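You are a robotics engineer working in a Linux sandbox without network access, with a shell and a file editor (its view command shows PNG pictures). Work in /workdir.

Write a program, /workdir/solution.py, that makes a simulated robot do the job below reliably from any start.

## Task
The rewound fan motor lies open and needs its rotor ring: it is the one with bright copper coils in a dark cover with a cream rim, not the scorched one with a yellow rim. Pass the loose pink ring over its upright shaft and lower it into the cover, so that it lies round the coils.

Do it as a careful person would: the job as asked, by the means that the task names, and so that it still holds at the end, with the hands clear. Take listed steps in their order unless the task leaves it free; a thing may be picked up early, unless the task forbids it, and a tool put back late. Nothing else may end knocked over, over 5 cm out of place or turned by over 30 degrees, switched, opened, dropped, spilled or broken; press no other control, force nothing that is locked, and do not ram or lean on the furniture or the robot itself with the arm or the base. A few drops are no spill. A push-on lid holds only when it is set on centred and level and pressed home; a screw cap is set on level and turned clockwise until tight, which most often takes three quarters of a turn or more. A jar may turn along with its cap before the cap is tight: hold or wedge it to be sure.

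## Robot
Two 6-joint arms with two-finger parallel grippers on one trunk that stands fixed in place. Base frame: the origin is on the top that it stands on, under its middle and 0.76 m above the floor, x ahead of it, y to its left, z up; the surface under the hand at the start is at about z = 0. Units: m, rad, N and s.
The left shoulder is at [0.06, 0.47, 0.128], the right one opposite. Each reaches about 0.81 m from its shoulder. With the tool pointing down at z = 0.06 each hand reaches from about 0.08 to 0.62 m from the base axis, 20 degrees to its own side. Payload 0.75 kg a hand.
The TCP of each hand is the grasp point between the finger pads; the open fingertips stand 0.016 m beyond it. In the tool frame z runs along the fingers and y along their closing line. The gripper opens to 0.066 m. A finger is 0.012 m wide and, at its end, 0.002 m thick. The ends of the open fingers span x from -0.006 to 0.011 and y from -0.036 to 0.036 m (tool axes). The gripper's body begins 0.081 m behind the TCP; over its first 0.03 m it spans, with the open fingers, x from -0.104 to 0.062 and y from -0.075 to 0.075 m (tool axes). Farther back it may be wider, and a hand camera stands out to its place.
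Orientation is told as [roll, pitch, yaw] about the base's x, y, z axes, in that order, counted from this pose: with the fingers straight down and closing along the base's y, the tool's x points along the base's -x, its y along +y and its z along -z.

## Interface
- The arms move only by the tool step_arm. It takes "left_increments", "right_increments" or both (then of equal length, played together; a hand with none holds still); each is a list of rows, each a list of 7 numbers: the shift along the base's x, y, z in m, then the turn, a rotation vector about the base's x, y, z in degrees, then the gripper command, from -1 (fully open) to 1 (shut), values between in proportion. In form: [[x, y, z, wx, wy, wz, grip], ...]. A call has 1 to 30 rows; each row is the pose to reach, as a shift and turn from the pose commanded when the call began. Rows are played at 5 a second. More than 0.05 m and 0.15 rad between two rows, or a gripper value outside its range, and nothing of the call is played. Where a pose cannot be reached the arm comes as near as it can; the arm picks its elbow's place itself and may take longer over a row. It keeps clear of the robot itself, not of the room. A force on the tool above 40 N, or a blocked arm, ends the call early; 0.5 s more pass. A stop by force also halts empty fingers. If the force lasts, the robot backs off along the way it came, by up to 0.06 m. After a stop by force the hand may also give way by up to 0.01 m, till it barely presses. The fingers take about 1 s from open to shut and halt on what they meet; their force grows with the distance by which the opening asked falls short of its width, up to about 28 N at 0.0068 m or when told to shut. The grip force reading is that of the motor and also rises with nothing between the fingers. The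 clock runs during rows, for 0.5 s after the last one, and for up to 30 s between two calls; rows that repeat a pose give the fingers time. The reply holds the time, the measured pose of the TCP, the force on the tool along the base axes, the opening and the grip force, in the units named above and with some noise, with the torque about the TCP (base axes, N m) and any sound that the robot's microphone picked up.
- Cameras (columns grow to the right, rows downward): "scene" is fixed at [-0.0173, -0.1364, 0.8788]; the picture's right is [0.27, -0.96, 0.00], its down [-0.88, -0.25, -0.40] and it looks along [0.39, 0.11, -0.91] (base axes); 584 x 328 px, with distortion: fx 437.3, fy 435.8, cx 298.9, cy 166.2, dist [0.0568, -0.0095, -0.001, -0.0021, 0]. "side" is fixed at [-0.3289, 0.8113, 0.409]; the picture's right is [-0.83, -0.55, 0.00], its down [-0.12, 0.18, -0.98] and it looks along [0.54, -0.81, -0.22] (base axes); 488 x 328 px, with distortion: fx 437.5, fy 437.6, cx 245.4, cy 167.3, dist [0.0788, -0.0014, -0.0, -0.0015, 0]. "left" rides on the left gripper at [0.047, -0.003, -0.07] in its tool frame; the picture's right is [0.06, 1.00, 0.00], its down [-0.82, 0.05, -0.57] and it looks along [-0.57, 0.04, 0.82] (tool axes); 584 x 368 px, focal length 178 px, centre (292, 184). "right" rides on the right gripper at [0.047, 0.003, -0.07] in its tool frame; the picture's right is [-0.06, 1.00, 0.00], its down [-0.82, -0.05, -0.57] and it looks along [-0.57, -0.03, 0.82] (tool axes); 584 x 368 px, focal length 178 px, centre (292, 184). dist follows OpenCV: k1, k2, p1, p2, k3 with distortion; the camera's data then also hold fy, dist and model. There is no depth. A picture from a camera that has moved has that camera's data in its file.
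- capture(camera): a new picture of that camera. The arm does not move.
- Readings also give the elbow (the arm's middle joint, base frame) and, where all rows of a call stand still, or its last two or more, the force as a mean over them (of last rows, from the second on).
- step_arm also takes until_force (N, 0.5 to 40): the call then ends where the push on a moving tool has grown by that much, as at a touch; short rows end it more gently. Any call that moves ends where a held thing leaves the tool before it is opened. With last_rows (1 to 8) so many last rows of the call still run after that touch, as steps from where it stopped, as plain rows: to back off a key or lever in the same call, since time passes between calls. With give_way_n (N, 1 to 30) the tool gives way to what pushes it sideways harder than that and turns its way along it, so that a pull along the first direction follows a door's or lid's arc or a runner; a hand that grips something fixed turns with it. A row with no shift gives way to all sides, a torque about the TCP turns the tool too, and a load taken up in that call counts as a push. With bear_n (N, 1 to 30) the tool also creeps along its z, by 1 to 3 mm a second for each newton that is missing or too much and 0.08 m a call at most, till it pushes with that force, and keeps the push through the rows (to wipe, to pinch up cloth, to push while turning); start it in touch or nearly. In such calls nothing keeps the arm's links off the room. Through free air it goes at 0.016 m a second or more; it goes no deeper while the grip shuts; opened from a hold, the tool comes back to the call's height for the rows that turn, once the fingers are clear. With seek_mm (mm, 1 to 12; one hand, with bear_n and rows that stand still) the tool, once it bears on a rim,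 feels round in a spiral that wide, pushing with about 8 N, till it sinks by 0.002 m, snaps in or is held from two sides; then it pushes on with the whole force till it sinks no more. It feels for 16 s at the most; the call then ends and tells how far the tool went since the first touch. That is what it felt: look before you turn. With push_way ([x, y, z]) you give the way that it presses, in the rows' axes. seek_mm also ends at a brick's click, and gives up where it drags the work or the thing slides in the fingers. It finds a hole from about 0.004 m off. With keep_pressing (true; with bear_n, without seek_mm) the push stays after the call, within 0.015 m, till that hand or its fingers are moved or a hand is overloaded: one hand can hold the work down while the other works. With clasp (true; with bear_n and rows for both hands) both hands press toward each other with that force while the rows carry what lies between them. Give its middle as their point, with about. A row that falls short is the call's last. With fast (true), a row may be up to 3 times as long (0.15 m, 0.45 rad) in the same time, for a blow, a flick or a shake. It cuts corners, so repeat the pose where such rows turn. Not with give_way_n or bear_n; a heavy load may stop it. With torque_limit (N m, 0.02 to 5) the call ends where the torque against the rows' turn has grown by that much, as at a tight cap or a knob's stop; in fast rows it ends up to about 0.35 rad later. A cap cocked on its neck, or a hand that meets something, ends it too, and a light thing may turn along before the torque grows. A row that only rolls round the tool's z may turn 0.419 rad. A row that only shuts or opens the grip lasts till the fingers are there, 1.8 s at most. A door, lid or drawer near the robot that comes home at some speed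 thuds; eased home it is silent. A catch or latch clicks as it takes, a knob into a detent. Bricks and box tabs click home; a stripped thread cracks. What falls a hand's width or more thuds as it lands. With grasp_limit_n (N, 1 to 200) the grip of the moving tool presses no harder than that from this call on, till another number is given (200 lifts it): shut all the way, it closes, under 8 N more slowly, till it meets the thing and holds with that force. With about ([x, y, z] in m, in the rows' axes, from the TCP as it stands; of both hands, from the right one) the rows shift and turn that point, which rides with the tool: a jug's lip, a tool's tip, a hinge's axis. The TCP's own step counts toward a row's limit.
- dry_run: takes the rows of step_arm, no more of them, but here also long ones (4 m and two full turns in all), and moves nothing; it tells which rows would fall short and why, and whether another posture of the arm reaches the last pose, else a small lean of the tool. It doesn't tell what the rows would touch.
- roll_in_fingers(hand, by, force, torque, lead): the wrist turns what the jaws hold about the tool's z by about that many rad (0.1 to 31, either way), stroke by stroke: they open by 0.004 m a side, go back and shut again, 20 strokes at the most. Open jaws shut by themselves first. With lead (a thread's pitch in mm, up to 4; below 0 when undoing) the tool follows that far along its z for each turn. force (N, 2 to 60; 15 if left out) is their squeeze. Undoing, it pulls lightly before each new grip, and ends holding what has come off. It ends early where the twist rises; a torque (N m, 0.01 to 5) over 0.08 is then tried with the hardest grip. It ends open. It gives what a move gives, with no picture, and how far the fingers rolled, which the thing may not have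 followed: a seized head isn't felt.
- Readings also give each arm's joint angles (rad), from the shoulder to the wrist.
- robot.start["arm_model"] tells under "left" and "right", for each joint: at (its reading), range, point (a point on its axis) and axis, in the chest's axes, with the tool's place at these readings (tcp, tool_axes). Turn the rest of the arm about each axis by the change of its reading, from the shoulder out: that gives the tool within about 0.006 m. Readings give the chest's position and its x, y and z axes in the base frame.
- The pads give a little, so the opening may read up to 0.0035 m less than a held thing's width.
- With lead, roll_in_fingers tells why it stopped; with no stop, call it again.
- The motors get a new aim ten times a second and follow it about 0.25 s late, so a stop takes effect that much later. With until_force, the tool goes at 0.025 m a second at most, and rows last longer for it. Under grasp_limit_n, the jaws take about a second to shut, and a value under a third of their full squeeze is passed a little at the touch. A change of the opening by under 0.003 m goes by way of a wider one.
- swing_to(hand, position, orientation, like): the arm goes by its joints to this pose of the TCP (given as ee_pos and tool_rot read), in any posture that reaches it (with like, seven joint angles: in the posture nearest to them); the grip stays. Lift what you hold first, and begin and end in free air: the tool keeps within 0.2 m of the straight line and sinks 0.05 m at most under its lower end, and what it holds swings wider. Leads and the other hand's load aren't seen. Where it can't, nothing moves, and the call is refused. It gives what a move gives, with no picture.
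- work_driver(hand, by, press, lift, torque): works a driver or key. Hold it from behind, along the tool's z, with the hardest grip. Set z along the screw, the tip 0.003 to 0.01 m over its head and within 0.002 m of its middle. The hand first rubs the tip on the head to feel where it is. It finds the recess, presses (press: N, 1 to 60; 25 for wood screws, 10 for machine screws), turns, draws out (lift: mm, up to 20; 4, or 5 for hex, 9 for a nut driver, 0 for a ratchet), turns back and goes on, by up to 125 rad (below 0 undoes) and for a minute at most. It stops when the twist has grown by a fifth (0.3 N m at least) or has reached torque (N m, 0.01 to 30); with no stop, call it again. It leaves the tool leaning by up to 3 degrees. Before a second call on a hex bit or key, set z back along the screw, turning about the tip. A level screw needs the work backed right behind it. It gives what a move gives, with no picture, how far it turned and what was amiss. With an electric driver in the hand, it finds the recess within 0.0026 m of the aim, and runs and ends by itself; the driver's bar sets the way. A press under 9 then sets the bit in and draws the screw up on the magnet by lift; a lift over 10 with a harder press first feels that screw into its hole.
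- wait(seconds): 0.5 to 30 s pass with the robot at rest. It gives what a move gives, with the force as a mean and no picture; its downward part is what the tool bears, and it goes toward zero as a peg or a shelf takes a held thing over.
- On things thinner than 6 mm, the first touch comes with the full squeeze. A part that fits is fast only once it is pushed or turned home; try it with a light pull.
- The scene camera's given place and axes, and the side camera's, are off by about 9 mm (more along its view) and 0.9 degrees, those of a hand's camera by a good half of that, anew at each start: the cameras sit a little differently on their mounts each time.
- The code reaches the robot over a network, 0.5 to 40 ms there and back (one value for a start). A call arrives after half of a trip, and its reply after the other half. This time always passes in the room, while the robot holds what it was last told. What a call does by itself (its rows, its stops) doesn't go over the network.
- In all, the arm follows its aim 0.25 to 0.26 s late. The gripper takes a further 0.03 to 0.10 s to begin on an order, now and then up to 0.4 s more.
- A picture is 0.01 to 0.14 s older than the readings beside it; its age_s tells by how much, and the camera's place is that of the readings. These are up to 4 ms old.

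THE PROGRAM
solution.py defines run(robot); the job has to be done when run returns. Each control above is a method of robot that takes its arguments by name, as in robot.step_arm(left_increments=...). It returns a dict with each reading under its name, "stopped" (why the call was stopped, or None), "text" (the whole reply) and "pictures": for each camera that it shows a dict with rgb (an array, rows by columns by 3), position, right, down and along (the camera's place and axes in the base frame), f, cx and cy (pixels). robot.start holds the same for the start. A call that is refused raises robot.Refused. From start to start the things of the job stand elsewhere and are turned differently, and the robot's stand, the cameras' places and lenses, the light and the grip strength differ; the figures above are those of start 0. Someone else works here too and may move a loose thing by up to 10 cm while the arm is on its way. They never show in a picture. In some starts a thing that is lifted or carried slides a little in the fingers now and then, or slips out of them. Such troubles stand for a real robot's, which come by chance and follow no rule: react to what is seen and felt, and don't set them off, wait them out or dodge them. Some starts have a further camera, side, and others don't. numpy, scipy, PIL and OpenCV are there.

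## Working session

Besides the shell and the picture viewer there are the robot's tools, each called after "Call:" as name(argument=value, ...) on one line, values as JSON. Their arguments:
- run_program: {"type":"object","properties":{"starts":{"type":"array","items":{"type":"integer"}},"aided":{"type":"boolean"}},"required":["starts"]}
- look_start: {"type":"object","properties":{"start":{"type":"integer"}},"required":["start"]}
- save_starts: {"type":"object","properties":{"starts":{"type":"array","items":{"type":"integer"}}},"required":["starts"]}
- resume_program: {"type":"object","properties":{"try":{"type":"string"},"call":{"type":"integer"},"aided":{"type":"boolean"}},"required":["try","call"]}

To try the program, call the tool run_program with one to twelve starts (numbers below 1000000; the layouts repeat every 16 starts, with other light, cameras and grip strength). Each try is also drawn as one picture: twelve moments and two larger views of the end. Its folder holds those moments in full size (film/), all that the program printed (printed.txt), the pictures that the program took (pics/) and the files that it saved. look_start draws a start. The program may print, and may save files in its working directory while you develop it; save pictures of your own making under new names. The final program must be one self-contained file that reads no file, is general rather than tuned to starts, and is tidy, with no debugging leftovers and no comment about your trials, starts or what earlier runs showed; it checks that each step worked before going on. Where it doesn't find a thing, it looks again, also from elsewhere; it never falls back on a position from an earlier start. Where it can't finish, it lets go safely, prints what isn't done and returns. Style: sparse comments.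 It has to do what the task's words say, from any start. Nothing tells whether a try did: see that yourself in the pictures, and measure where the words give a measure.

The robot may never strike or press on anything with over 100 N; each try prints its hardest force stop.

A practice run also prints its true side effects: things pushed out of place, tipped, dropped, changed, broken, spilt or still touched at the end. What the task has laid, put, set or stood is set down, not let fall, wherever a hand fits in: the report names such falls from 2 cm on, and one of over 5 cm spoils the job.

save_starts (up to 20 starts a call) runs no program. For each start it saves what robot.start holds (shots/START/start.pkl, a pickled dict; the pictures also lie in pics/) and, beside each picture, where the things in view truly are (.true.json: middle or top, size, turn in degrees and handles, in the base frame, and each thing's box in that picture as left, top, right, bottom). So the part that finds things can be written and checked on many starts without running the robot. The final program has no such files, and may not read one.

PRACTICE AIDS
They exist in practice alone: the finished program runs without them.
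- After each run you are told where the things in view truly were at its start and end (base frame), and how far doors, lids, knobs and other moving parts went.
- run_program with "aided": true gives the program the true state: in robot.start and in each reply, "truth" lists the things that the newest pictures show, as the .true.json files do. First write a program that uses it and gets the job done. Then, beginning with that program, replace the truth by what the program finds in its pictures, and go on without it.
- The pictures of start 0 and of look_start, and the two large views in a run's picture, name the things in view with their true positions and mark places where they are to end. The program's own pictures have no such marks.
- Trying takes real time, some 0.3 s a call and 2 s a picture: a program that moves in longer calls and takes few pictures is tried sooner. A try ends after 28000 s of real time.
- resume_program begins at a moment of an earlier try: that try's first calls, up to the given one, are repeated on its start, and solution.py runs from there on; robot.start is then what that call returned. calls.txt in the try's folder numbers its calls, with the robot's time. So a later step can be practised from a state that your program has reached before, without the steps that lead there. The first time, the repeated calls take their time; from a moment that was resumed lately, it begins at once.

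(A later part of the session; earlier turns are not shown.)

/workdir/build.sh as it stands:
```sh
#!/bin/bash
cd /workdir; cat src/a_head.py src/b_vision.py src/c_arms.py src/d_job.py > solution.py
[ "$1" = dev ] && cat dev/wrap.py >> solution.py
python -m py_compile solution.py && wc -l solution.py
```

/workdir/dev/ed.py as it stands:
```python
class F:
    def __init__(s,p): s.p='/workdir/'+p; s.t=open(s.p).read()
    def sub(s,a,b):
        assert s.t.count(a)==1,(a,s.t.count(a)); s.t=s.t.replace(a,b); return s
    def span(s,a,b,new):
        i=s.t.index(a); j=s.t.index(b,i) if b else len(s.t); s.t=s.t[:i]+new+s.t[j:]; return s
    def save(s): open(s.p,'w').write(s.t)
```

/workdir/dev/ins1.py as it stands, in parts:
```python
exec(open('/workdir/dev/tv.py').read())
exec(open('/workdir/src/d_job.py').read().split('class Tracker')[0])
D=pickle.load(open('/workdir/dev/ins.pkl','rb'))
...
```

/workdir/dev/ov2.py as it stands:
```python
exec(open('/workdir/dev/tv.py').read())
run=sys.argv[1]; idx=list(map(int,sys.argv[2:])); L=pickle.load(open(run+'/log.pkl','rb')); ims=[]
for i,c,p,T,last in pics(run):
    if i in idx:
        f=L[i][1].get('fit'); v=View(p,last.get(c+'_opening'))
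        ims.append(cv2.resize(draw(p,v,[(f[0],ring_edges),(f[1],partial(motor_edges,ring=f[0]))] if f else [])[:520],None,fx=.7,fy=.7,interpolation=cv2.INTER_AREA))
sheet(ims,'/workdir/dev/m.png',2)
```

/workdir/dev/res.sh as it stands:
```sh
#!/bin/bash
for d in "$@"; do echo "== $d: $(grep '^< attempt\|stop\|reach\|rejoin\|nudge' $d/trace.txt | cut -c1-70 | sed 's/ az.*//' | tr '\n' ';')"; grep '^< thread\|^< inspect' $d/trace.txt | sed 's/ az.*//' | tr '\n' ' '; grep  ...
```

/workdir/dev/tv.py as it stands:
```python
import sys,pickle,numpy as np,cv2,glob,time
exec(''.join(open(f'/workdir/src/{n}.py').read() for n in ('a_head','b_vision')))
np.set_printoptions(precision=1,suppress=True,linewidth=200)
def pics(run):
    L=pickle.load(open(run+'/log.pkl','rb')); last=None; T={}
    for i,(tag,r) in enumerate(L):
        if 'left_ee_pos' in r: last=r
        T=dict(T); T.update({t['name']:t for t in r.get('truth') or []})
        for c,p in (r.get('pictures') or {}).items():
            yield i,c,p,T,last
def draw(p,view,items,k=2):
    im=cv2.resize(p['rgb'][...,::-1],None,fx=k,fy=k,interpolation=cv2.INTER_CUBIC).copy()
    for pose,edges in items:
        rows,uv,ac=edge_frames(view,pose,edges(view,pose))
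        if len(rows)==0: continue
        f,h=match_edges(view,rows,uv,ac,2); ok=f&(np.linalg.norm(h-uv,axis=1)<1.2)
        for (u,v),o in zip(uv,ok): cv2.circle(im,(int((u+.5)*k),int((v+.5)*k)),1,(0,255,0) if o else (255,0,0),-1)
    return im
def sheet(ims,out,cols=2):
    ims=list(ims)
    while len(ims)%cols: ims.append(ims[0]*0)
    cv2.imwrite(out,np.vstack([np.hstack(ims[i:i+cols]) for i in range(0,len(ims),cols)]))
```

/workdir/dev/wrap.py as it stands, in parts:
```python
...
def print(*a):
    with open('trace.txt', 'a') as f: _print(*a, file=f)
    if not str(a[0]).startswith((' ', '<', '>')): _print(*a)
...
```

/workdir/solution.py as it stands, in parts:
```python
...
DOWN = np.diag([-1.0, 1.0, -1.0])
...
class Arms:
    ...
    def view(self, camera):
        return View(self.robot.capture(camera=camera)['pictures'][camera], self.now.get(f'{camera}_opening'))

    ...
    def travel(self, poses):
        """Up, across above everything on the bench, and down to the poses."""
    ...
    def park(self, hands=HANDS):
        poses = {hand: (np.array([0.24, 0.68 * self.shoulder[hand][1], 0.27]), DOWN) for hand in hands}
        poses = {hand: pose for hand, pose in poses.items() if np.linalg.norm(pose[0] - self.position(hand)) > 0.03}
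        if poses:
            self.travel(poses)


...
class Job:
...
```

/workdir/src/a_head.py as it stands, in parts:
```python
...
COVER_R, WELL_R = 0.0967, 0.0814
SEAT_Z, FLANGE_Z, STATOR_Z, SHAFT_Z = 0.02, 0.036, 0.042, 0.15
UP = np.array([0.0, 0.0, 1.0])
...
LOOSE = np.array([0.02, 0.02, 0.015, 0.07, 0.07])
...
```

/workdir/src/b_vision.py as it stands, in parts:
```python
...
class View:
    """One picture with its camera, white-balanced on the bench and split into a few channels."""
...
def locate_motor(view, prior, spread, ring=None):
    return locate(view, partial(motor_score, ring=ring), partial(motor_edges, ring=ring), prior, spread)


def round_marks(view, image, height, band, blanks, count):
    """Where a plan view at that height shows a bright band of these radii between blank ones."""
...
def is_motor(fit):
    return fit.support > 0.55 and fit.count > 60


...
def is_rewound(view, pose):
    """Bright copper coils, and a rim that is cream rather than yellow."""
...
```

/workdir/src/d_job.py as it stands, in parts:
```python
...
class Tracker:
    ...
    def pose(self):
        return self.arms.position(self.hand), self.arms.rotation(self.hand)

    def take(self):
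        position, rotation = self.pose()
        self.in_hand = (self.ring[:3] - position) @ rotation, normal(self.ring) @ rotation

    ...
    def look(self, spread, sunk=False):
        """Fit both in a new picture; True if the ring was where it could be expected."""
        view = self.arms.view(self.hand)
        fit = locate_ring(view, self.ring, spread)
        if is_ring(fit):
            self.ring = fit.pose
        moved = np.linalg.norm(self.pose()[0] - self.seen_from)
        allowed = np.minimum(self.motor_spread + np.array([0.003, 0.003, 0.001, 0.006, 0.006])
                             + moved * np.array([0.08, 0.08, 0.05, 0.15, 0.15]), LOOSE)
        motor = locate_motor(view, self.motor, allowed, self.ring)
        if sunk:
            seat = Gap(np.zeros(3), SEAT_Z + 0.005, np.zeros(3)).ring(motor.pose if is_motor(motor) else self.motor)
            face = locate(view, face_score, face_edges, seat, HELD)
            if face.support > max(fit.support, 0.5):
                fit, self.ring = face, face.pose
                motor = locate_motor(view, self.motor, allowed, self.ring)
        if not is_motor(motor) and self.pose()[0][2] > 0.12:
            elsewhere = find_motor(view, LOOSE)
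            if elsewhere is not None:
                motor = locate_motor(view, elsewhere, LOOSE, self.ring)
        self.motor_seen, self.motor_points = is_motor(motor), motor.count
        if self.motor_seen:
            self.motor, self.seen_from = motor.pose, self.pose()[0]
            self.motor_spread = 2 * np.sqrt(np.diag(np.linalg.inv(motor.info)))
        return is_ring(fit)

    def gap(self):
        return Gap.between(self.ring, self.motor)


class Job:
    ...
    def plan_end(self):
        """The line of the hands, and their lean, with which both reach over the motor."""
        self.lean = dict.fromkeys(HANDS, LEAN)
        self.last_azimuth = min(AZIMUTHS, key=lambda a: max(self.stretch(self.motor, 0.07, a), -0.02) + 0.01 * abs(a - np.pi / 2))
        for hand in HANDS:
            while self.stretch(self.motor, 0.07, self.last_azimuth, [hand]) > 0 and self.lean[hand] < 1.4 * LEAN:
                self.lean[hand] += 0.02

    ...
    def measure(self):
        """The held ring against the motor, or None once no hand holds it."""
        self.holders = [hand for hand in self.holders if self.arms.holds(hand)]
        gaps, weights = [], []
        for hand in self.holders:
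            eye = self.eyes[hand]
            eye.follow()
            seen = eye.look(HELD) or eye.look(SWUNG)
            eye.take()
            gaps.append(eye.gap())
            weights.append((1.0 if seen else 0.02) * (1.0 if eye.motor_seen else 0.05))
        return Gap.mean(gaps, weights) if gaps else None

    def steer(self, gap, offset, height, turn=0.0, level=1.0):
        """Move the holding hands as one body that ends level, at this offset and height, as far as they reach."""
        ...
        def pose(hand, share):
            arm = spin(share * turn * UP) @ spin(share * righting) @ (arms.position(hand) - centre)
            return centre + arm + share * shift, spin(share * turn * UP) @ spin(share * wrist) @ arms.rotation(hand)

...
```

Call:
run_program(starts=[8,24,40,45,46,47], aided=true)

```text
start 8: the program ran to its end; ended at 105 s after 75 calls; force stops 0; side effects: none; picture: runs/029_start8/film.png
truly, at the start (base frame, m): old fan rotor ring middle [0.266, -0.108, 0.012], turned 178.0 degrees; rewound fan bottom cover middle [0.34, 0.17, 0.018], turned 90.0 degrees; slot insulating paper middle [0.5, -0.062, 0.0]; rewound fan stator middle [0.34, 0.17, 0.077], turned 90.0 degrees; plastic tub middle [0.35, -0.26, 0.043], turned 90.0 degrees; leather wallet middle [0.528, -0.162, 0.014], turned 76.0 degrees; finned motor housing middle [0.592, 0.065, 0.067], turned 90.0 degrees; grey fan top cover middle [0.308, 0.472, 0.073], turned 130.0 degrees; grey fan stator middle [0.308, 0.472, 0.093], turned 130.0 degrees; hexagonal pot middle [0.493, 0.315, 0.02], turned 96.0 degrees; grey fan bottom cover middle [0.308, 0.472, 0.034], turned 130.0 degrees; combination pliers handle middle [0.419, 0.408, 0.007],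 turned to 0.0 degrees (shut 0.0, open 32.0); thin screwdriver middle [0.471, 0.226, 0.006], turned -143.0 degrees; combination pliers middle [0.401, 0.414, 0.007], turned -144.0 degrees; short screwdriver middle [0.474, 0.402, 0.01], turned -128.0 degrees; notebook middle [0.34, 0.509, 0.008], turned 50.0 degrees
truly, at the end (base frame, m): old fan rotor ring middle [0.34, 0.172, 0.032], turned 132.0 degrees; rewound fan bottom cover middle [0.34, 0.17, 0.018], turned 90.0 degrees; grey fan top cover middle [0.308, 0.472, 0.073], turned 130.0 degrees; plastic tub middle [0.35, -0.26, 0.043], turned 90.0 degrees; grey fan stator middle [0.308, 0.472, 0.093], turned 130.0 degrees; grey fan bottom cover middle [0.308, 0.472, 0.034], turned 130.0 degrees; rewound fan stator middle [0.34, 0.17, 0.077], turned 90.0 degrees; combination pliers middle [0.401, 0.414, 0.007], turned -144.0 degrees; combination pliers handle middle [0.419, 0.408, 0.007], turned to 0.0 degrees (shut 0.0, open 32.0); notebook middle [0.34, 0.509, 0.008], turned 50.0 degrees; hexagonal pot middle [0.493, 0.315, 0.02], turned 96.0 degrees; oil can middle [0.255, -0.64, 0.093], turned 110.0 degrees; parts tray middle [0.43, -0.5, 0.013], turned 90.0 degrees; thin screwdriver middle [0.471, 0.226, 0.006], turned -143.0 degrees; short screwdriver middle [0.474, 0.402, 0.01], turned -128.0 degrees; pin punch middle [0.46, 0.5, 0.004], turned -137.0 degrees
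truly, parts that move: combination pliers handle turns from 0 (shut) to 32 (open) degrees: 0 at the start, 0 to 0 on the way, 0 at the end
Done: the ring lies in the cover, round the coils.

start 24: the program ran to its end; ended at 103 s after 74 calls; force stops 0; side effects: none; picture: runs/029_start24/film.png
truly, at the start (base frame, m): old fan rotor ring middle [0.266, -0.108, 0.012], turned 178.0 degrees; rewound fan bottom cover middle [0.34, 0.17, 0.018], turned 90.0 degrees; slot insulating paper middle [0.5, -0.062, 0.0]; plastic tub middle [0.35, -0.26, 0.043], turned 90.0 degrees; rewound fan stator middle [0.34, 0.17, 0.077], turned 90.0 degrees; leather wallet middle [0.528, -0.162, 0.014], turned 76.0 degrees; finned motor housing middle [0.592, 0.065, 0.067], turned 90.0 degrees; grey fan top cover middle [0.308, 0.472, 0.073], turned 130.0 degrees; grey fan stator middle [0.308, 0.472, 0.093], turned 130.0 degrees; thin screwdriver middle [0.471, 0.226, 0.006], turned -143.0 degrees; hexagonal pot middle [0.493, 0.315, 0.02], turned 96.0 degrees; grey fan bottom cover middle [0.308, 0.472, 0.034], turned 130.0 degrees; combination pliers handle middle [0.419, 0.408, 0.007], turned to 0.0 degrees (shut 0.0, open 32.0); combination pliers middle [0.401, 0.414, 0.007], turned -144.0 degrees; burnt fan stator middle [0.61, -0.32, 0.077], turned 110.0 degrees; short screwdriver middle [0.474, 0.402, 0.01], turned -128.0 degrees
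truly, at the end (base frame, m): old fan rotor ring middle [0.338, 0.172, 0.032], turned 132.0 degrees; rewound fan bottom cover middle [0.34, 0.171, 0.018], turned 89.0 degrees; grey fan top cover middle [0.308, 0.472, 0.073], turned 130.0 degrees; plastic tub middle [0.35, -0.26, 0.043], turned 90.0 degrees; grey fan stator middle [0.308, 0.472, 0.093], turned 130.0 degrees; grey fan bottom cover middle [0.308, 0.472, 0.034], turned 130.0 degrees; rewound fan stator middle [0.34, 0.171, 0.077], turned 89.0 degrees; combination pliers middle [0.401, 0.414, 0.007], turned -144.0 degrees; combination pliers handle middle [0.419, 0.408, 0.007], turned to 0.0 degrees (shut 0.0, open 32.0); notebook middle [0.34, 0.509, 0.008], turned 50.0 degrees; hexagonal pot middle [0.493, 0.315, 0.02], turned 96.0 degrees; oil can middle [0.255, -0.64, 0.093], turned 110.0 degrees; parts tray middle [0.43, -0.5, 0.013], turned 90.0 degrees; thin screwdriver middle [0.471, 0.226, 0.006], turned -143.0 degrees; short screwdriver middle [0.474, 0.402, 0.01], turned -128.0 degrees; pin punch middle [0.46, 0.5, 0.004], turned -137.0 degrees
truly, parts that move: combination pliers handle turns from 0 (shut) to 32 (open) degrees: 0 at the start, 0 to 0 on the way, 0 at the end
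Done: the ring lies in the cover, round the coils.

start 40: the program ran to its end; ended at 113 s after 79 calls; force stops 0; side effects: none; picture: runs/029_start40/film.png
truly, at the start (base frame, m): old fan rotor ring middle [0.266, -0.108, 0.012], turned 178.0 degrees; rewound fan bottom cover middle [0.34, 0.17, 0.018], turned 90.0 degrees; grey fan top cover middle [0.308, 0.472, 0.073], turned 130.0 degrees; combination pliers handle middle [0.42, 0.407, 0.007], turned to 0.0 degrees (shut 0.0, open 32.0); combination pliers middle [0.401, 0.414, 0.007], turned -144.0 degrees; grey fan stator middle [0.308, 0.472, 0.093], turned 130.0 degrees; short screwdriver middle [0.474, 0.402, 0.01], turned -128.0 degrees; hexagonal pot middle [0.493, 0.315, 0.02], turned 96.0 degrees; grey fan bottom cover middle [0.308, 0.472, 0.034], turned 130.0 degrees; pin punch middle [0.46, 0.5, 0.004], turned -137.0 degrees; notebook middle [0.34, 0.509, 0.008], turned 50.0 degrees; thin screwdriver middle [0.471, 0.226, 0.006], turned -143.0 degrees; rewound fan stator middle [0.34, 0.17, 0.077], turned 90.0 degrees; old fan top cover middle [0.653, 0.318, 0.057], turned 90.0 degrees; old capacitor middle [0.478, 0.59, 0.01], turned 62.0 degrees; old fan stator middle [0.653, 0.318, 0.077], turned 90.0 degrees
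truly, at the end (base frame, m): old fan rotor ring middle [0.339, 0.171, 0.032], turned 129.0 degrees; rewound fan bottom cover middle [0.34, 0.17, 0.018], turned 90.0 degrees; grey fan top cover middle [0.308, 0.472, 0.073], turned 130.0 degrees; plastic tub middle [0.35, -0.26, 0.043], turned 90.0 degrees; grey fan stator middle [0.308, 0.472, 0.093], turned 130.0 degrees; grey fan bottom cover middle [0.308, 0.472, 0.034], turned 130.0 degrees; rewound fan stator middle [0.34, 0.17, 0.077], turned 90.0 degrees; combination pliers middle [0.401, 0.414, 0.007], turned -144.0 degrees; combination pliers handle middle [0.42, 0.407, 0.007], turned to 0.0 degrees (shut 0.0, open 32.0); notebook middle [0.34, 0.509, 0.008], turned 50.0 degrees; hexagonal pot middle [0.493, 0.315, 0.02], turned 96.0 degrees; oil can middle [0.255, -0.64, 0.093], turned 110.0 degrees; parts tray middle [0.43, -0.5, 0.013], turned 90.0 degrees; thin screwdriver middle [0.471, 0.226, 0.006], turned -143.0 degrees; short screwdriver middle [0.474, 0.402, 0.01], turned -128.0 degrees; leather wallet middle [0.528, -0.162, 0.014], turned 76.0 degrees
truly, parts that move: combination pliers handle turns from 0 (shut) to 32 (open) degrees: 0 at the start, 0 to 0 on the way, 0 at the end
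Done: the ring lies in the cover, round the coils.

start 45: the program ran to its end; ended at 173 s after 118 calls; force stops 0; side effects: none; picture: runs/029_start45/film.png
truly, at the start (base frame, m): old fan rotor ring middle [0.267, -0.175, 0.012], turned -65.0 degrees; rewound fan bottom cover middle [0.34, 0.07, 0.018], turned 90.0 degrees; rewound fan stator middle [0.34, 0.07, 0.077], turned 90.0 degrees; thin screwdriver middle [0.471, 0.126, 0.006], turned -143.0 degrees; hexagonal pot middle [0.493, 0.215, 0.02], turned 96.0 degrees; grey fan top cover middle [0.308, 0.372, 0.073], turned 130.0 degrees; combination pliers handle middle [0.42, 0.307, 0.007], turned to 0.0 degrees (shut 0.0, open 32.0); grey fan stator middle [0.308, 0.372, 0.093], turned 130.0 degrees; combination pliers middle [0.401, 0.314, 0.007], turned -144.0 degrees; grey fan bottom cover middle [0.308, 0.372, 0.034], turned 130.0 degrees; plastic tub middle [0.35, -0.36, 0.043], turned 90.0 degrees; short screwdriver middle [0.474, 0.302, 0.01], turned -128.0 degrees; slot insulating paper middle [0.5, -0.162, 0.0]; finned motor housing middle [0.592, -0.035, 0.067], turned 90.0 degrees; notebook middle [0.34, 0.409, 0.008], turned 50.0 degrees; leather wallet middle [0.528, -0.262, 0.014], turned 76.0 degrees
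truly, at the end (base frame, m): old fan rotor ring middle [0.334, 0.059, 0.032], turned -86.0 degrees; rewound fan bottom cover middle [0.334, 0.061, 0.018], turned 89.0 degrees; grey fan top cover middle [0.308, 0.372, 0.073], turned 130.0 degrees; grey fan stator middle [0.308, 0.372, 0.093], turned 130.0 degrees; grey fan bottom cover middle [0.308, 0.372, 0.034], turned 130.0 degrees; plastic tub middle [0.35, -0.36, 0.043], turned 90.0 degrees; notebook middle [0.34, 0.409, 0.008], turned 50.0 degrees; combination pliers middle [0.401, 0.314, 0.007], turned -144.0 degrees; combination pliers handle middle [0.42, 0.307, 0.007], turned to 0.0 degrees (shut 0.0, open 32.0); pin punch middle [0.46, 0.4, 0.004], turned -137.0 degrees; steel scale pan middle [0.41, 0.546, 0.056], turned 90.0 degrees; short screwdriver middle [0.474, 0.302, 0.01], turned -128.0 degrees; rewound fan stator middle [0.334, 0.061, 0.078], turned 89.0 degrees; wire scale middle [0.344, 0.575, 0.017], turned 70.0 degrees; hexagonal pot middle [0.493, 0.215, 0.02], turned 96.0 degrees; old capacitor middle [0.478, 0.49, 0.01], turned 62.0 degrees
truly, parts that move: combination pliers handle turns from 0 (shut) to 32 (open) degrees: 0 at the start, 0 to 0 on the way, 0 at the end
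Done: the ring lies in the cover, round the coils.

start 46: the program ran to its end; ended at 114 s after 80 calls; force stops 0; side effects: none; picture: runs/029_start46/film.png
truly, at the start (base frame, m): old fan rotor ring middle [0.292, -0.18, 0.012], turned 155.0 degrees; rewound fan bottom cover middle [0.34, 0.07, 0.018], turned 90.0 degrees; rewound fan stator middle [0.34, 0.07, 0.077], turned 90.0 degrees; grey fan top cover middle [0.308, 0.372, 0.073], turned 130.0 degrees; hexagonal pot middle [0.493, 0.215, 0.02], turned 96.0 degrees; thin screwdriver middle [0.471, 0.126, 0.006], turned -143.0 degrees; grey fan stator middle [0.308, 0.372, 0.093], turned 130.0 degrees; combination pliers handle middle [0.419, 0.308, 0.007], turned to 0.0 degrees (shut 0.0, open 32.0); combination pliers middle [0.401, 0.314, 0.007], turned -144.0 degrees; grey fan bottom cover middle [0.308, 0.372, 0.034], turned 130.0 degrees; plastic tub middle [0.35, -0.36, 0.043], turned 90.0 degrees; slot insulating paper middle [0.5, -0.162, 0.0]; short screwdriver middle [0.474, 0.302, 0.01], turned -128.0 degrees; notebook middle [0.34, 0.409, 0.008], turned 50.0 degrees; leather wallet middle [0.528, -0.262, 0.014], turned 76.0 degrees; finned motor housing middle [0.592, -0.035, 0.067], turned 90.0 degrees
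truly, at the end (base frame, m): old fan rotor ring middle [0.339, 0.069, 0.032], turned 142.0 degrees; rewound fan bottom cover middle [0.34, 0.069, 0.018], turned 90.0 degrees; grey fan top cover middle [0.308, 0.372, 0.073], turned 130.0 degrees; grey fan bottom cover middle [0.308, 0.372, 0.034], turned 130.0 degrees; plastic tub middle [0.35, -0.36, 0.043], turned 90.0 degrees; notebook middle [0.34, 0.409, 0.008], turned 50.0 degrees; combination pliers middle [0.401, 0.314, 0.007], turned -144.0 degrees; combination pliers handle middle [0.419, 0.308, 0.007], turned to 0.0 degrees (shut 0.0, open 32.0); pin punch middle [0.46, 0.4, 0.004], turned -137.0 degrees; rewound fan stator middle [0.34, 0.069, 0.077], turned 90.0 degrees; steel scale pan middle [0.41, 0.546, 0.056], turned 90.0 degrees; short screwdriver middle [0.474, 0.302, 0.01], turned -128.0 degrees; hexagonal pot middle [0.493, 0.215, 0.02], turned 96.0 degrees; wire scale middle [0.343, 0.575, 0.017], turned 70.0 degrees; leather wallet middle [0.528, -0.262, 0.014], turned 76.0 degrees; old capacitor middle [0.478, 0.49, 0.01], turned 62.0 degrees
truly, parts that move: combination pliers handle turns from 0 (shut) to 32 (open) degrees: 0 at the start, 0 to 0 on the way, 0 at the end
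Done: the ring lies in the cover, round the coils.

start 47: the program ran to its end; ended at 110 s after 76 calls; force stops 0; side effects: none; picture: runs/029_start47/film.png
truly, at the start (base frame, m): old fan rotor ring middle [0.215, -0.177, 0.012], turned 145.0 degrees; rewound fan bottom cover middle [0.34, 0.07, 0.018], turned 90.0 degrees; rewound fan stator middle [0.34, 0.07, 0.077], turned 90.0 degrees; thin screwdriver middle [0.471, 0.126, 0.006], turned -143.0 degrees; hexagonal pot middle [0.493, 0.215, 0.02], turned 96.0 degrees; plastic tub middle [0.35, -0.36, 0.043], turned 90.0 degrees; combination pliers handle middle [0.419, 0.308, 0.007], turned to 0.0 degrees (shut 0.0, open 32.0); grey fan top cover middle [0.308, 0.372, 0.073], turned 130.0 degrees; combination pliers middle [0.401, 0.314, 0.007], turned -144.0 degrees; grey fan stator middle [0.308, 0.372, 0.093], turned 130.0 degrees; slot insulating paper middle [0.5, -0.162, 0.0]; finned motor housing middle [0.592, -0.035, 0.067], turned 90.0 degrees; grey fan bottom cover middle [0.308, 0.372, 0.034], turned 130.0 degrees; leather wallet middle [0.528, -0.262, 0.014], turned 76.0 degrees; short screwdriver middle [0.474, 0.302, 0.01], turned -128.0 degrees; notebook middle [0.34, 0.409, 0.008], turned 50.0 degrees
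truly, at the end (base frame, m): old fan rotor ring middle [0.34, 0.07, 0.032], turned 121.0 degrees; rewound fan bottom cover middle [0.34, 0.069, 0.018], turned 89.0 degrees; grey fan top cover middle [0.308, 0.372, 0.073], turned 130.0 degrees; grey fan stator middle [0.308, 0.372, 0.093], turned 130.0 degrees; grey fan bottom cover middle [0.308, 0.372, 0.034], turned 130.0 degrees; plastic tub middle [0.35, -0.36, 0.043], turned 90.0 degrees; notebook middle [0.34, 0.409, 0.008], turned 50.0 degrees; combination pliers middle [0.401, 0.314, 0.007], turned -144.0 degrees; combination pliers handle middle [0.419, 0.308, 0.007], turned to 0.0 degrees (shut 0.0, open 32.0); pin punch middle [0.46, 0.4, 0.004], turned -137.0 degrees; steel scale pan middle [0.41, 0.546, 0.056], turned 90.0 degrees; short screwdriver middle [0.474, 0.302, 0.01], turned -128.0 degrees; rewound fan stator middle [0.34, 0.069, 0.077], turned 89.0 degrees; hexagonal pot middle [0.493, 0.215, 0.02], turned 96.0 degrees; wire scale middle [0.343, 0.575, 0.017], turned 70.0 degrees; old capacitor middle [0.478, 0.49, 0.01], turned 62.0 degrees
truly, parts that move: combination pliers handle turns from 0 (shut) to 32 (open) degrees: 0 at the start, 0 to 0 on the way, 0 at the end
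Done: the ring lies in the cover, round the coils.
```

```bash
cd /workdir; dev/res.sh runs/029*; sed -n '/> thread/,/< inspect/p' runs/029_start45/trace.txt | cut -c1-125 | head -44
```

```text
== runs/029_start24: < attempt None;
< thread [-5.0 -22.2 180.4 l-0.6,-2.6] < inspect [-0.7 0.6 20.6 l0.5,-0.1] T[  -1    0  32 t2]
== runs/029_start40: < attempt None;
< thread [-6.2 -29.0 178.1 l-1.5,-2.8] < inspect [-0.4 0.2 20.0 l0.4,-0.2] T[   0   -1  30 t0]
== runs/029_start45: < attempt the ring is over the shaft but not down in the cover;> nudge #91 t130;< nudge None;< attempt None;
< thread [3.4 -1.3 178.7 l1.7,-2.0] < inspect [0.0 3.0 26.1 l-0.8,-2.8] < inspect [-0.3 0.1 21.6 l1.5,0.6] T[   0    2  39 t3]
== runs/029_start46: < attempt None;
< thread [-0.2 -0.3 176.4 l-2.5,-0.5] < inspect [-0.5 0.7 21.1 l0.3,-0.2] T[  -1   -1  35 t1]
== runs/029_start47: < attempt None;
< thread [-4.9 3.4 177.0 l0.1,-1.9] < inspect [-0.0 2.0 22.7 l0.6,-0.2] T[  -1   -1  29 t2]
== runs/029_start8: < attempt None;
< thread [-8.3 -32.4 175.7 l-2.1,-3.1] < inspect [0.0 0.9 20.3 l0.3,-0.5] T[   0   -1  25 t1]
> thread #35 t47
  #36 l T[-128 -172   0 t0] [-116.0 -194.5 6.3 l1.3,3.6] r0.55/208 m0.00/0 z20 o12.2 F[0 0 9]
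  #37 r T[-128 -172   0 t0] [-124.0 -156.1 -6.3 l-0.0,-0.8] r0.54/227 m0.15/6 z22 o14.2 F[ 3 -1 10]
  #39 l T[-128 -164  70 t2] [-117.5 -187.0 75.7 l3.0,5.0] r0.59/184 m0.00/0 z85 o10.2 F[ -2  -6 -10]
  #40 r T[-128 -164  71 t2] [-129.7 -144.1 64.3 l2.6,-0.7] r0.53/204 m0.00/0 z93 o13.2 F[  2   5 -14]
  #42 l T[ -73 -100 178 t1] [-66.8 -104.0 179.8 l-2.0,1.2] r0.54/164 m0.85/105 z194 o9.9 F[ -2  -1 -10]
  #43 r T[ -73 -100 179 t1] [-79.1 -92.9 170.7 l0.1,-1.3] r0.51/188 m0.75/133 z203 o13.1 F[ -7 -13 -12]
  #45 l T[   3   -1 177 t2] [3.7 -1.7 179.3 l1.7,-2.0] r0.53/182 m0.83/169 z195 o10.8 F[ 11 -14  -1]
  #46 r T[   3   -1 177 t2] [-3.8 5.5 168.1 l2.2,-3.1] r0.51/181 m0.51/103 m0.38/102 m0.11/23 m0.21/52 z199 o12.2 F[-11 -23 -
< thread [3.4 -1.3 178.7 l1.7,-2.0] az90/90 ['left', 'right']
> lower #46 t64
  #48 l T[  -4    5 104 t5] [-3.9 6.8 104.7 l0.7,-5.2] r0.58/226 m0.86/192 z128 o12.8 F[ 5 -6 -3]
  #49 r T[  -4    5 103 t5] [-4.4 7.8 103.6 l-1.4,-4.8] r0.46/119 m0.79/185 z121 o11.1 F[12 19  4]
  #51 l T[  -2   -2  76 t5] [-0.8 -0.1 77.1 l0.3,-4.4] r0.53/212 m0.83/191 z100 o13.1 F[ 0 -2  3]
  #52 r T[  -2   -2  75 t4] [-4.1 -0.7 77.3 l-1.3,-2.9] r0.47/129 m0.71/115 z94 o11.2 F[ 9 14  0]
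  #54 l T[   1   -2  65 t2] [1.0 0.3 57.1 l0.9,-4.4] r0.27/110 m0.76/120 z80 o11.0 F[ 0 -2  5]
  #55 l T[   0   -2  64 t2] [0.7 0.1 56.8 l1.0,-4.5] r0.28/114 m0.69/109 z80 o11.0 F[ 0 -2  5]
  #56 r T[   0   -2  63 t2] [-0.7 -1.6 64.8 l-0.4,2.3] r0.39/146 m0.76/111 z91 o12.9 F[3 3 4]
  #58 l T[   0    0  54 t2] [1.0 -0.2 53.5 l1.3,2.0] r0.54/183 m0.72/143 z68 o10.9 F[ 0 -2  2]
  #59 r T[   0    0  53 t2] [-0.4 -1.1 55.3 l-0.1,1.9] r0.37/141 m0.70/71 z80 o13.2 F[ 0 -1  3]
  #61 l T[   1    1  40 t2] [2.1 1.1 44.8 l0.9,2.4] r0.34/124 m0.40/49 z59 o11.8 F[ 2 -2 17]
  #62 l T[   1    2  40 t3] [2.1 1.1 44.8 l0.9,2.4] r0.23/76 m0.30/36 z59 o11.8 F[ 2 -2 17]
  #63 r T[   1    2  39 t3] [2.3 -1.5 38.5 l-0.8,1.5] r0.36/124 m0.68/27 z62 o12.1 F[4 4 6]
  #64 r T[   1    1  39 t3] [2.0 -1.3 41.5 l-1.2,-1.5] r0.42/142 m0.51/37 z62 o12.1 F[4 4 6]
  #66 l T[   2    1  39 t3] [3.1 0.5 45.7 l0.4,2.9] r0.34/84 m0.39/51 z59 o12.5 F[ 5 -3 17]
  #67 l T[   2    1  39 t3] [3.1 0.5 45.7 l0.4,2.9] r0.31/79 m0.41/56 z59 o12.5 F[ 5 -3 17]
  #68 r T[   2    1  39 t3] [2.6 -1.6 39.4 l-1.4,-1.5] r0.40/134 m0.62/24 z60 o12.0 F[-1 -5  6]
  #69 r T[   2    1  39 t3] [2.6 -1.6 39.4 l-1.4,-1.5] r0.38/129 m0.60/24 z60 o12.0 F[-1 -5  6]
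  #71 l T[   2    1  39 t3] [3.4 0.5 46.1 l-0.0,3.2] r0.21/69 m0.34/47 z59 o12.8 F[11 -6 15]
  #72 l T[   2    1  39 t3] [3.4 0.5 46.1 l-0.0,3.2] r0.20/68 m0.38/52 z59 o12.8 F[11 -6 15]
  #73 r T[   1    1  39 t3] [2.7 -1.5 39.2 l-1.6,-1.4] r0.40/135 m0.68/27 z60 o11.9 F[ 9  9 11]
  #74 r T[   1    1  39 t3] [2.7 -1.5 39.2 l-1.6,-1.4] r0.39/131 m0.55/22 z60 o11.9 F[ 9  9 11]
  #76 l T[   1    2  39 t3] [3.7 0.9 46.7 l-0.5,3.5] r0.37/95 m0.40/55 z59 o12.8 F[14 -8 14]
  #77 l T[   1    2  39 t3] [3.7 0.9 46.7 l-0.5,3.5] r0.25/70 m0.39/53 z59 o12.8 F[14 -8 14]
  #78 r T[   1    2  39 t3] [2.4 -1.2 39.5 l-1.8,-1.7] r0.39/134 m0.61/31 z60 o12.0 F[14 13 11]
  #79 r T[   2    2  39 t3] [2.4 -1.2 39.5 l-1.8,-1.7] r0.36/122 m0.61/33 z60 o12.0 F[14 13 11]
  #81 l T[   1    2  39 t3] [2.0 1.2 47.0 l-0.6,3.7] r0.25/74 m0.33/42 z59 o12.8 F[14 -7 14]
  #82 l T[   1    2  39 t3] [2.0 1.2 47.0 l-0.6,3.7] r0.25/74 m0.33/46 z59 o12.8 F[14 -7 14]
  #83 r T[   1    2  39 t3] [1.7 -0.9 39.6 l-2.1,-1.8] r0.39/132 m0.61/35 z60 o12.0 F[15 12 12]
  #84 r T[   0    2  39 t3] [1.7 -0.9 39.6 l-2.1,-1.8] r0.39/131 m0.60/35 z60 o12.0 F[15 12 12]
< lower None az90/90 ['left', 'right']
> inspect #87 t129
  #90 l T[   0    2  27 t6] [0.0 3.0 26.1 l-0.8,-2.8] r0.45/122 m0.90/120 m0.89/122 z164 o20.0 F[ 11 -11   2]
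  #91 r T[   0    2  27 t6] [0.5 2.1 27.5 l-0.6,-4.7] r0.30/92 m0.82/95 m0.80/61 z165 o20.1 F[15 22  5]
```

```bash
cd /workdir; export OMP_NUM_THREADS=1; python dev/ov2.py runs/029_start45 46 54 58 59 61 91
```

```text
(no output)
```

View /workdir/dev/m.png

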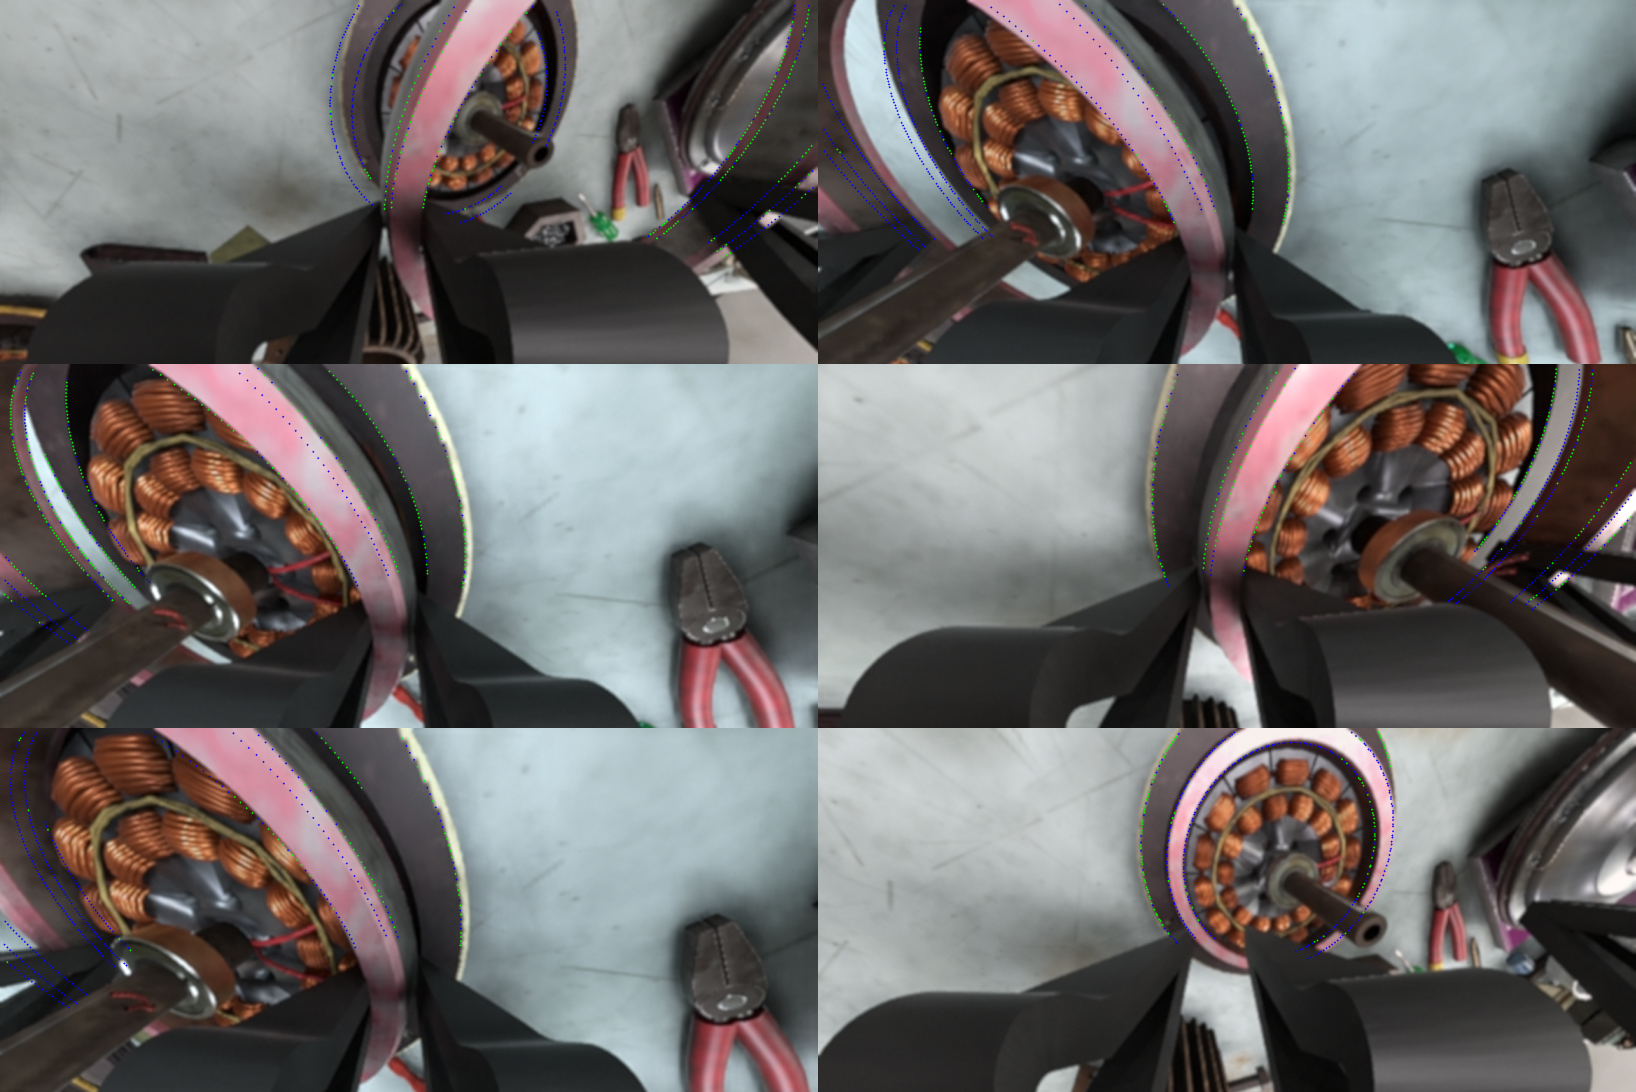

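```bash
cd /workdir; export OMP_NUM_THREADS=1; cat > /tmp/e.py <<'EOF'
import sys; sys.path.insert(0,'/workdir/dev')
from ed import F
f=F('src/d_job.py')
f.sub("            if elsewhere is not None:\n","            if elsewhere is not None and np.linalg.norm(elsewhere[:2] - self.motor[:2]) < 0.15:\n")
f.sub('''            eye.take()
            gaps.append(eye.gap())
''','''            eye.take()
            if eye.motor_seen and np.linalg.norm(eye.motor[:2] - self.motor[:2]) > 0.035:
                self.motor = np.array([*eye.motor[:2], FLANGE_Z, 0, 0])
                self.plan_end()
            gaps.append(eye.gap())
''')
f.save()
F('src/a_head.py').sub("SEAT_Z, FLANGE_Z, STATOR_Z, SHAFT_Z = 0.02, 0.036, 0.042, 0.15","SEAT_Z, FLANGE_Z, SHAFT_Z = 0.02, 0.036, 0.15").save()
EOF
python /tmp/e.py; grep -n STATOR src/*; cat > dev/burnt.py <<'EOF'
exec(open('/workdir/dev/tv.py').read())
from collections import Counter
C=Counter(); bad=[]; burnt=[]
def test(tag,c,p,op,M):
    v=View(p,op); sp=np.array([0.012,0.012,0.003,0.03,0.03]) if c=='scene' else LOOSE; got=None
    for xy in round_marks(v,v.copper,0.05,(0.03,0.062),((0.075,0.1),),3):
        f=locate_motor(v,[*xy,FLANGE_Z,0,0],sp); far=np.linalg.norm(f.pose[:2]-M[:2])>0.06
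        if is_motor(f):
            ok=is_rewound(v,f.pose); C[c,'other' if far else 'true',bool(ok)]+=1
            if far and ok: bad.append((tag,c,f.pose[:2].round(2).tolist()))
for s in range(32):
    S=pickle.load(open(f'/workdir/shots/{s}/start.pkl','rb')); T={}
    import json
    for j in glob.glob(f'/workdir/shots/{s}/pics/*.true.json'): T.update({t['name']:t for t in json.load(open(j))['things']})
    for c in ('scene','left','right'): test(s,c,S['pictures'][c],S.get(c+'_opening'),np.array(T['rewound fan bottom cover']['centre']))
for run in glob.glob('/workdir/runs/029*')+glob.glob('/workdir/runs/020*'):
    for i,c,p,T,last in pics(run):
        if 0<i<16 and c!='side' and 'rewound fan bottom cover' in T: test((run[-11:],i),c,p,last.get(c+'_opening'),np.array(T['rewound fan bottom cover']['centre']))
print(sorted(C.items())); print(bad)
EOF
time python dev/burnt.py
```

```text
[(('left', 'true', True), 65), (('right', 'true', False), 3), (('right', 'true', True), 72), (('scene', 'other', False), 20), (('scene', 'true', True), 46)]
[]
real	5m8.735s
user	4m47.831s
sys	0m12.363s
```

```bash
cd /workdir; ./build.sh dev; cat >> solution.py <<'EOF'
_views = Job.views
def views(s):
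    if not getattr(s, 'did', 0):
        s.did = 1
        for x, y in ((0.4, -0.3), (0.5, -0.42)):
            s.arms.travel({'right': (np.array([x, y, 0.27]), DOWN)}); v = s.arms.view('right')
            for xy in round_marks(v, v.copper, 0.05, (0.03, 0.062), ((0.075, 0.1),), 3):
                f = locate_motor(v, [*xy, FLANGE_Z, 0, 0], LOOSE)
                if is_motor(f): print('motor-like at %.2f %.2f' % tuple(f.pose[:2]), 'rewound', is_rewound(v, f.pose))
        s.arms.park()
    g = _views(s); next(g)
    yield from g
Job.views = views
EOF
```

```text
965 solution.py
```

Call:
run_program(starts=[51,61,74], aided=true)

```text
start 51: the program ran to its end; ended at 125 s after 89 calls; force stops 0; side effects: none; picture: runs/030_start51/film.png
truly, at the start (base frame, m): old fan rotor ring middle [0.225, -0.119, 0.012], turned 81.0 degrees; rewound fan bottom cover middle [0.34, 0.12, 0.018], turned 90.0 degrees; rewound fan stator middle [0.34, 0.12, 0.077], turned 90.0 degrees; slot insulating paper middle [0.5, -0.112, 0.0]; finned motor housing middle [0.592, 0.015, 0.067], turned 90.0 degrees; plastic tub middle [0.35, -0.31, 0.043], turned 90.0 degrees; leather wallet middle [0.528, -0.212, 0.014], turned 76.0 degrees; thin screwdriver middle [0.471, 0.176, 0.006], turned -143.0 degrees; grey fan top cover middle [0.308, 0.422, 0.073], turned 130.0 degrees; hexagonal pot middle [0.493, 0.265, 0.02], turned 96.0 degrees; grey fan stator middle [0.308, 0.422, 0.093], turned 130.0 degrees; combination pliers handle middle [0.419, 0.358, 0.007], turned to 0.0 degrees (shut 0.0, open 32.0); grey fan bottom cover middle [0.308, 0.422, 0.034], turned 130.0 degrees; combination pliers middle [0.401, 0.364, 0.007], turned -144.0 degrees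; short screwdriver middle [0.474, 0.352, 0.01], turned -128.0 degrees; notebook middle [0.34, 0.459, 0.008], turned 50.0 degrees
truly, at the end (base frame, m): old fan rotor ring middle [0.34, 0.118, 0.032], turned 48.0 degrees; rewound fan bottom cover middle [0.34, 0.12, 0.018], turned 91.0 degrees; grey fan top cover middle [0.308, 0.422, 0.073], turned 130.0 degrees; plastic tub middle [0.35, -0.31, 0.043], turned 90.0 degrees; grey fan bottom cover middle [0.308, 0.422, 0.034], turned 130.0 degrees; notebook middle [0.34, 0.459, 0.008], turned 50.0 degrees; combination pliers middle [0.401, 0.364, 0.007], turned -144.0 degrees; rewound fan stator middle [0.34, 0.12, 0.077], turned 91.0 degrees; combination pliers handle middle [0.419, 0.358, 0.007], turned to 0.0 degrees (shut 0.0, open 32.0); hexagonal pot middle [0.493, 0.265, 0.02], turned 96.0 degrees; short screwdriver middle [0.474, 0.352, 0.01], turned -128.0 degrees; pin punch middle [0.46, 0.45, 0.004], turned -137.0 degrees; thin screwdriver middle [0.471, 0.176, 0.006], turned -143.0 degrees; parts tray middle [0.43, -0.55, 0.013], turned 90.0 degrees; leather wallet middle [0.528, -0.212, 0.014], turned 76.0 degrees; oil can middle [0.255, -0.69, 0.093], turned 110.0 degrees
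truly, parts that move: combination pliers handle turns from 0 (shut) to 32 (open) degrees: 0 at the start, 0 to 0 on the way, 0 at the end
Done: the ring lies in the cover, round the coils.

start 61: the program ran to its end; ended at 123 s after 86 calls; force stops 0; side effects: none; picture: runs/030_start61/film.png
truly, at the start (base frame, m): old fan rotor ring middle [0.267, -0.175, 0.012], turned -65.0 degrees; rewound fan bottom cover middle [0.34, 0.07, 0.018], turned 90.0 degrees; rewound fan stator middle [0.34, 0.07, 0.077], turned 90.0 degrees; plastic tub middle [0.35, -0.36, 0.043], turned 90.0 degrees; slot insulating paper middle [0.5, -0.162, 0.0]; thin screwdriver middle [0.471, 0.126, 0.006], turned -143.0 degrees; hexagonal pot middle [0.493, 0.215, 0.02], turned 96.0 degrees; leather wallet middle [0.528, -0.262, 0.014], turned 76.0 degrees; grey fan top cover middle [0.308, 0.372, 0.073], turned 130.0 degrees; finned motor housing middle [0.592, -0.035, 0.067], turned 90.0 degrees; combination pliers handle middle [0.419, 0.308, 0.007], turned to 0.0 degrees (shut 0.0, open 32.0); grey fan stator middle [0.308, 0.372, 0.093], turned 130.0 degrees; combination pliers middle [0.401, 0.314, 0.007], turned -144.0 degrees; grey fan bottom cover middle [0.308, 0.372, 0.034], turned 130.0 degrees; short screwdriver middle [0.474, 0.302, 0.01], turned -128.0 degrees; notebook middle [0.34, 0.409, 0.008], turned 50.0 degrees
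truly, at the end (base frame, m): old fan rotor ring middle [0.34, 0.07, 0.032], turned -80.0 degrees; rewound fan bottom cover middle [0.341, 0.07, 0.018], turned 90.0 degrees; grey fan top cover middle [0.308, 0.372, 0.073], turned 130.0 degrees; grey fan stator middle [0.308, 0.372, 0.093], turned 130.0 degrees; grey fan bottom cover middle [0.308, 0.372, 0.034], turned 130.0 degrees; plastic tub middle [0.35, -0.36, 0.043], turned 90.0 degrees; notebook middle [0.34, 0.409, 0.008], turned 50.0 degrees; combination pliers middle [0.401, 0.314, 0.007], turned -144.0 degrees; combination pliers handle middle [0.419, 0.308, 0.007], turned to 0.0 degrees (shut 0.0, open 32.0); pin punch middle [0.46, 0.4, 0.004], turned -137.0 degrees; steel scale pan middle [0.41, 0.546, 0.056], turned 90.0 degrees; short screwdriver middle [0.474, 0.302, 0.01], turned -128.0 degrees; rewound fan stator middle [0.341, 0.07, 0.077], turned 90.0 degrees; wire scale middle [0.343, 0.575, 0.017], turned 70.0 degrees; hexagonal pot middle [0.493, 0.215, 0.02], turned 96.0 degrees; old capacitor middle [0.478, 0.49, 0.01], turned 62.0 degrees
truly, parts that move: combination pliers handle turns from 0 (shut) to 32 (open) degrees: 0 at the start, 0 to 0 on the way, 0 at the end; tare key slides from 0 (shut) to 2 (open) mm: -0 at the start, -0 to -0 on the way, -0 at the end
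motor-like at 0.37 0.09 rewound True
motor-like at 0.62 -0.42 rewound False
Done: the ring lies in the cover, round the coils.

start 74: the program ran to its end; ended at 164 s after 111 calls; force stops 0; side effects: none; picture: runs/030_start74/film.png
truly, at the start (base frame, m): old fan rotor ring middle [0.204, -0.101, 0.012], turned -99.0 degrees; rewound fan bottom cover middle [0.34, 0.12, 0.018], turned 90.0 degrees; rewound fan stator middle [0.34, 0.12, 0.077], turned 90.0 degrees; slot insulating paper middle [0.5, -0.112, 0.0]; finned motor housing middle [0.592, 0.015, 0.067], turned 90.0 degrees; plastic tub middle [0.35, -0.31, 0.043], turned 90.0 degrees; leather wallet middle [0.528, -0.212, 0.014], turned 76.0 degrees; thin screwdriver middle [0.471, 0.176, 0.006], turned -143.0 degrees; hexagonal pot middle [0.493, 0.265, 0.02], turned 96.0 degrees; grey fan top cover middle [0.308, 0.422, 0.073], turned 130.0 degrees; grey fan stator middle [0.308, 0.422, 0.093], turned 130.0 degrees; combination pliers handle middle [0.419, 0.358, 0.007], turned to 0.0 degrees (shut 0.0, open 32.0); combination pliers middle [0.401, 0.364, 0.007], turned -144.0 degrees; grey fan bottom cover middle [0.308, 0.422, 0.034], turned 130.0 degrees; short screwdriver middle [0.474, 0.352, 0.01], turned -128.0 degrees; notebook middle [0.34, 0.459, 0.008], turned 50.0 degrees
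truly, at the end (base frame, m): old fan rotor ring middle [0.333, 0.132, 0.032], turned -135.0 degrees; rewound fan bottom cover middle [0.332, 0.134, 0.018], turned 91.0 degrees; grey fan top cover middle [0.308, 0.422, 0.073], turned 130.0 degrees; grey fan stator middle [0.308, 0.422, 0.093], turned 130.0 degrees; plastic tub middle [0.35, -0.31, 0.043], turned 90.0 degrees; grey fan bottom cover middle [0.308, 0.422, 0.034], turned 130.0 degrees; notebook middle [0.34, 0.459, 0.008], turned 50.0 degrees; rewound fan stator middle [0.332, 0.134, 0.078], turned 91.0 degrees; combination pliers middle [0.401, 0.364, 0.007], turned -144.0 degrees; combination pliers handle middle [0.419, 0.358, 0.007], turned to 0.0 degrees (shut 0.0, open 32.0); hexagonal pot middle [0.493, 0.265, 0.02], turned 96.0 degrees; short screwdriver middle [0.474, 0.352, 0.01], turned -128.0 degrees; pin punch middle [0.46, 0.45, 0.004], turned -137.0 degrees; thin screwdriver middle [0.471, 0.176, 0.006], turned -143.0 degrees; steel scale pan middle [0.41, 0.596, 0.056], turned 90.0 degrees; parts tray middle [0.43, -0.55, 0.013], turned 90.0 degrees
truly, parts that move: combination pliers handle turns from 0 (shut) to 32 (open) degrees: 0 at the start, 0 to 0 on the way, 0 at the end
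motor-like at 0.33 0.11 rewound False
motor-like at 0.61 -0.37 rewound False
motor-like at 0.61 -0.37 rewound False
Done: the ring lies in the cover, round the coils.
```

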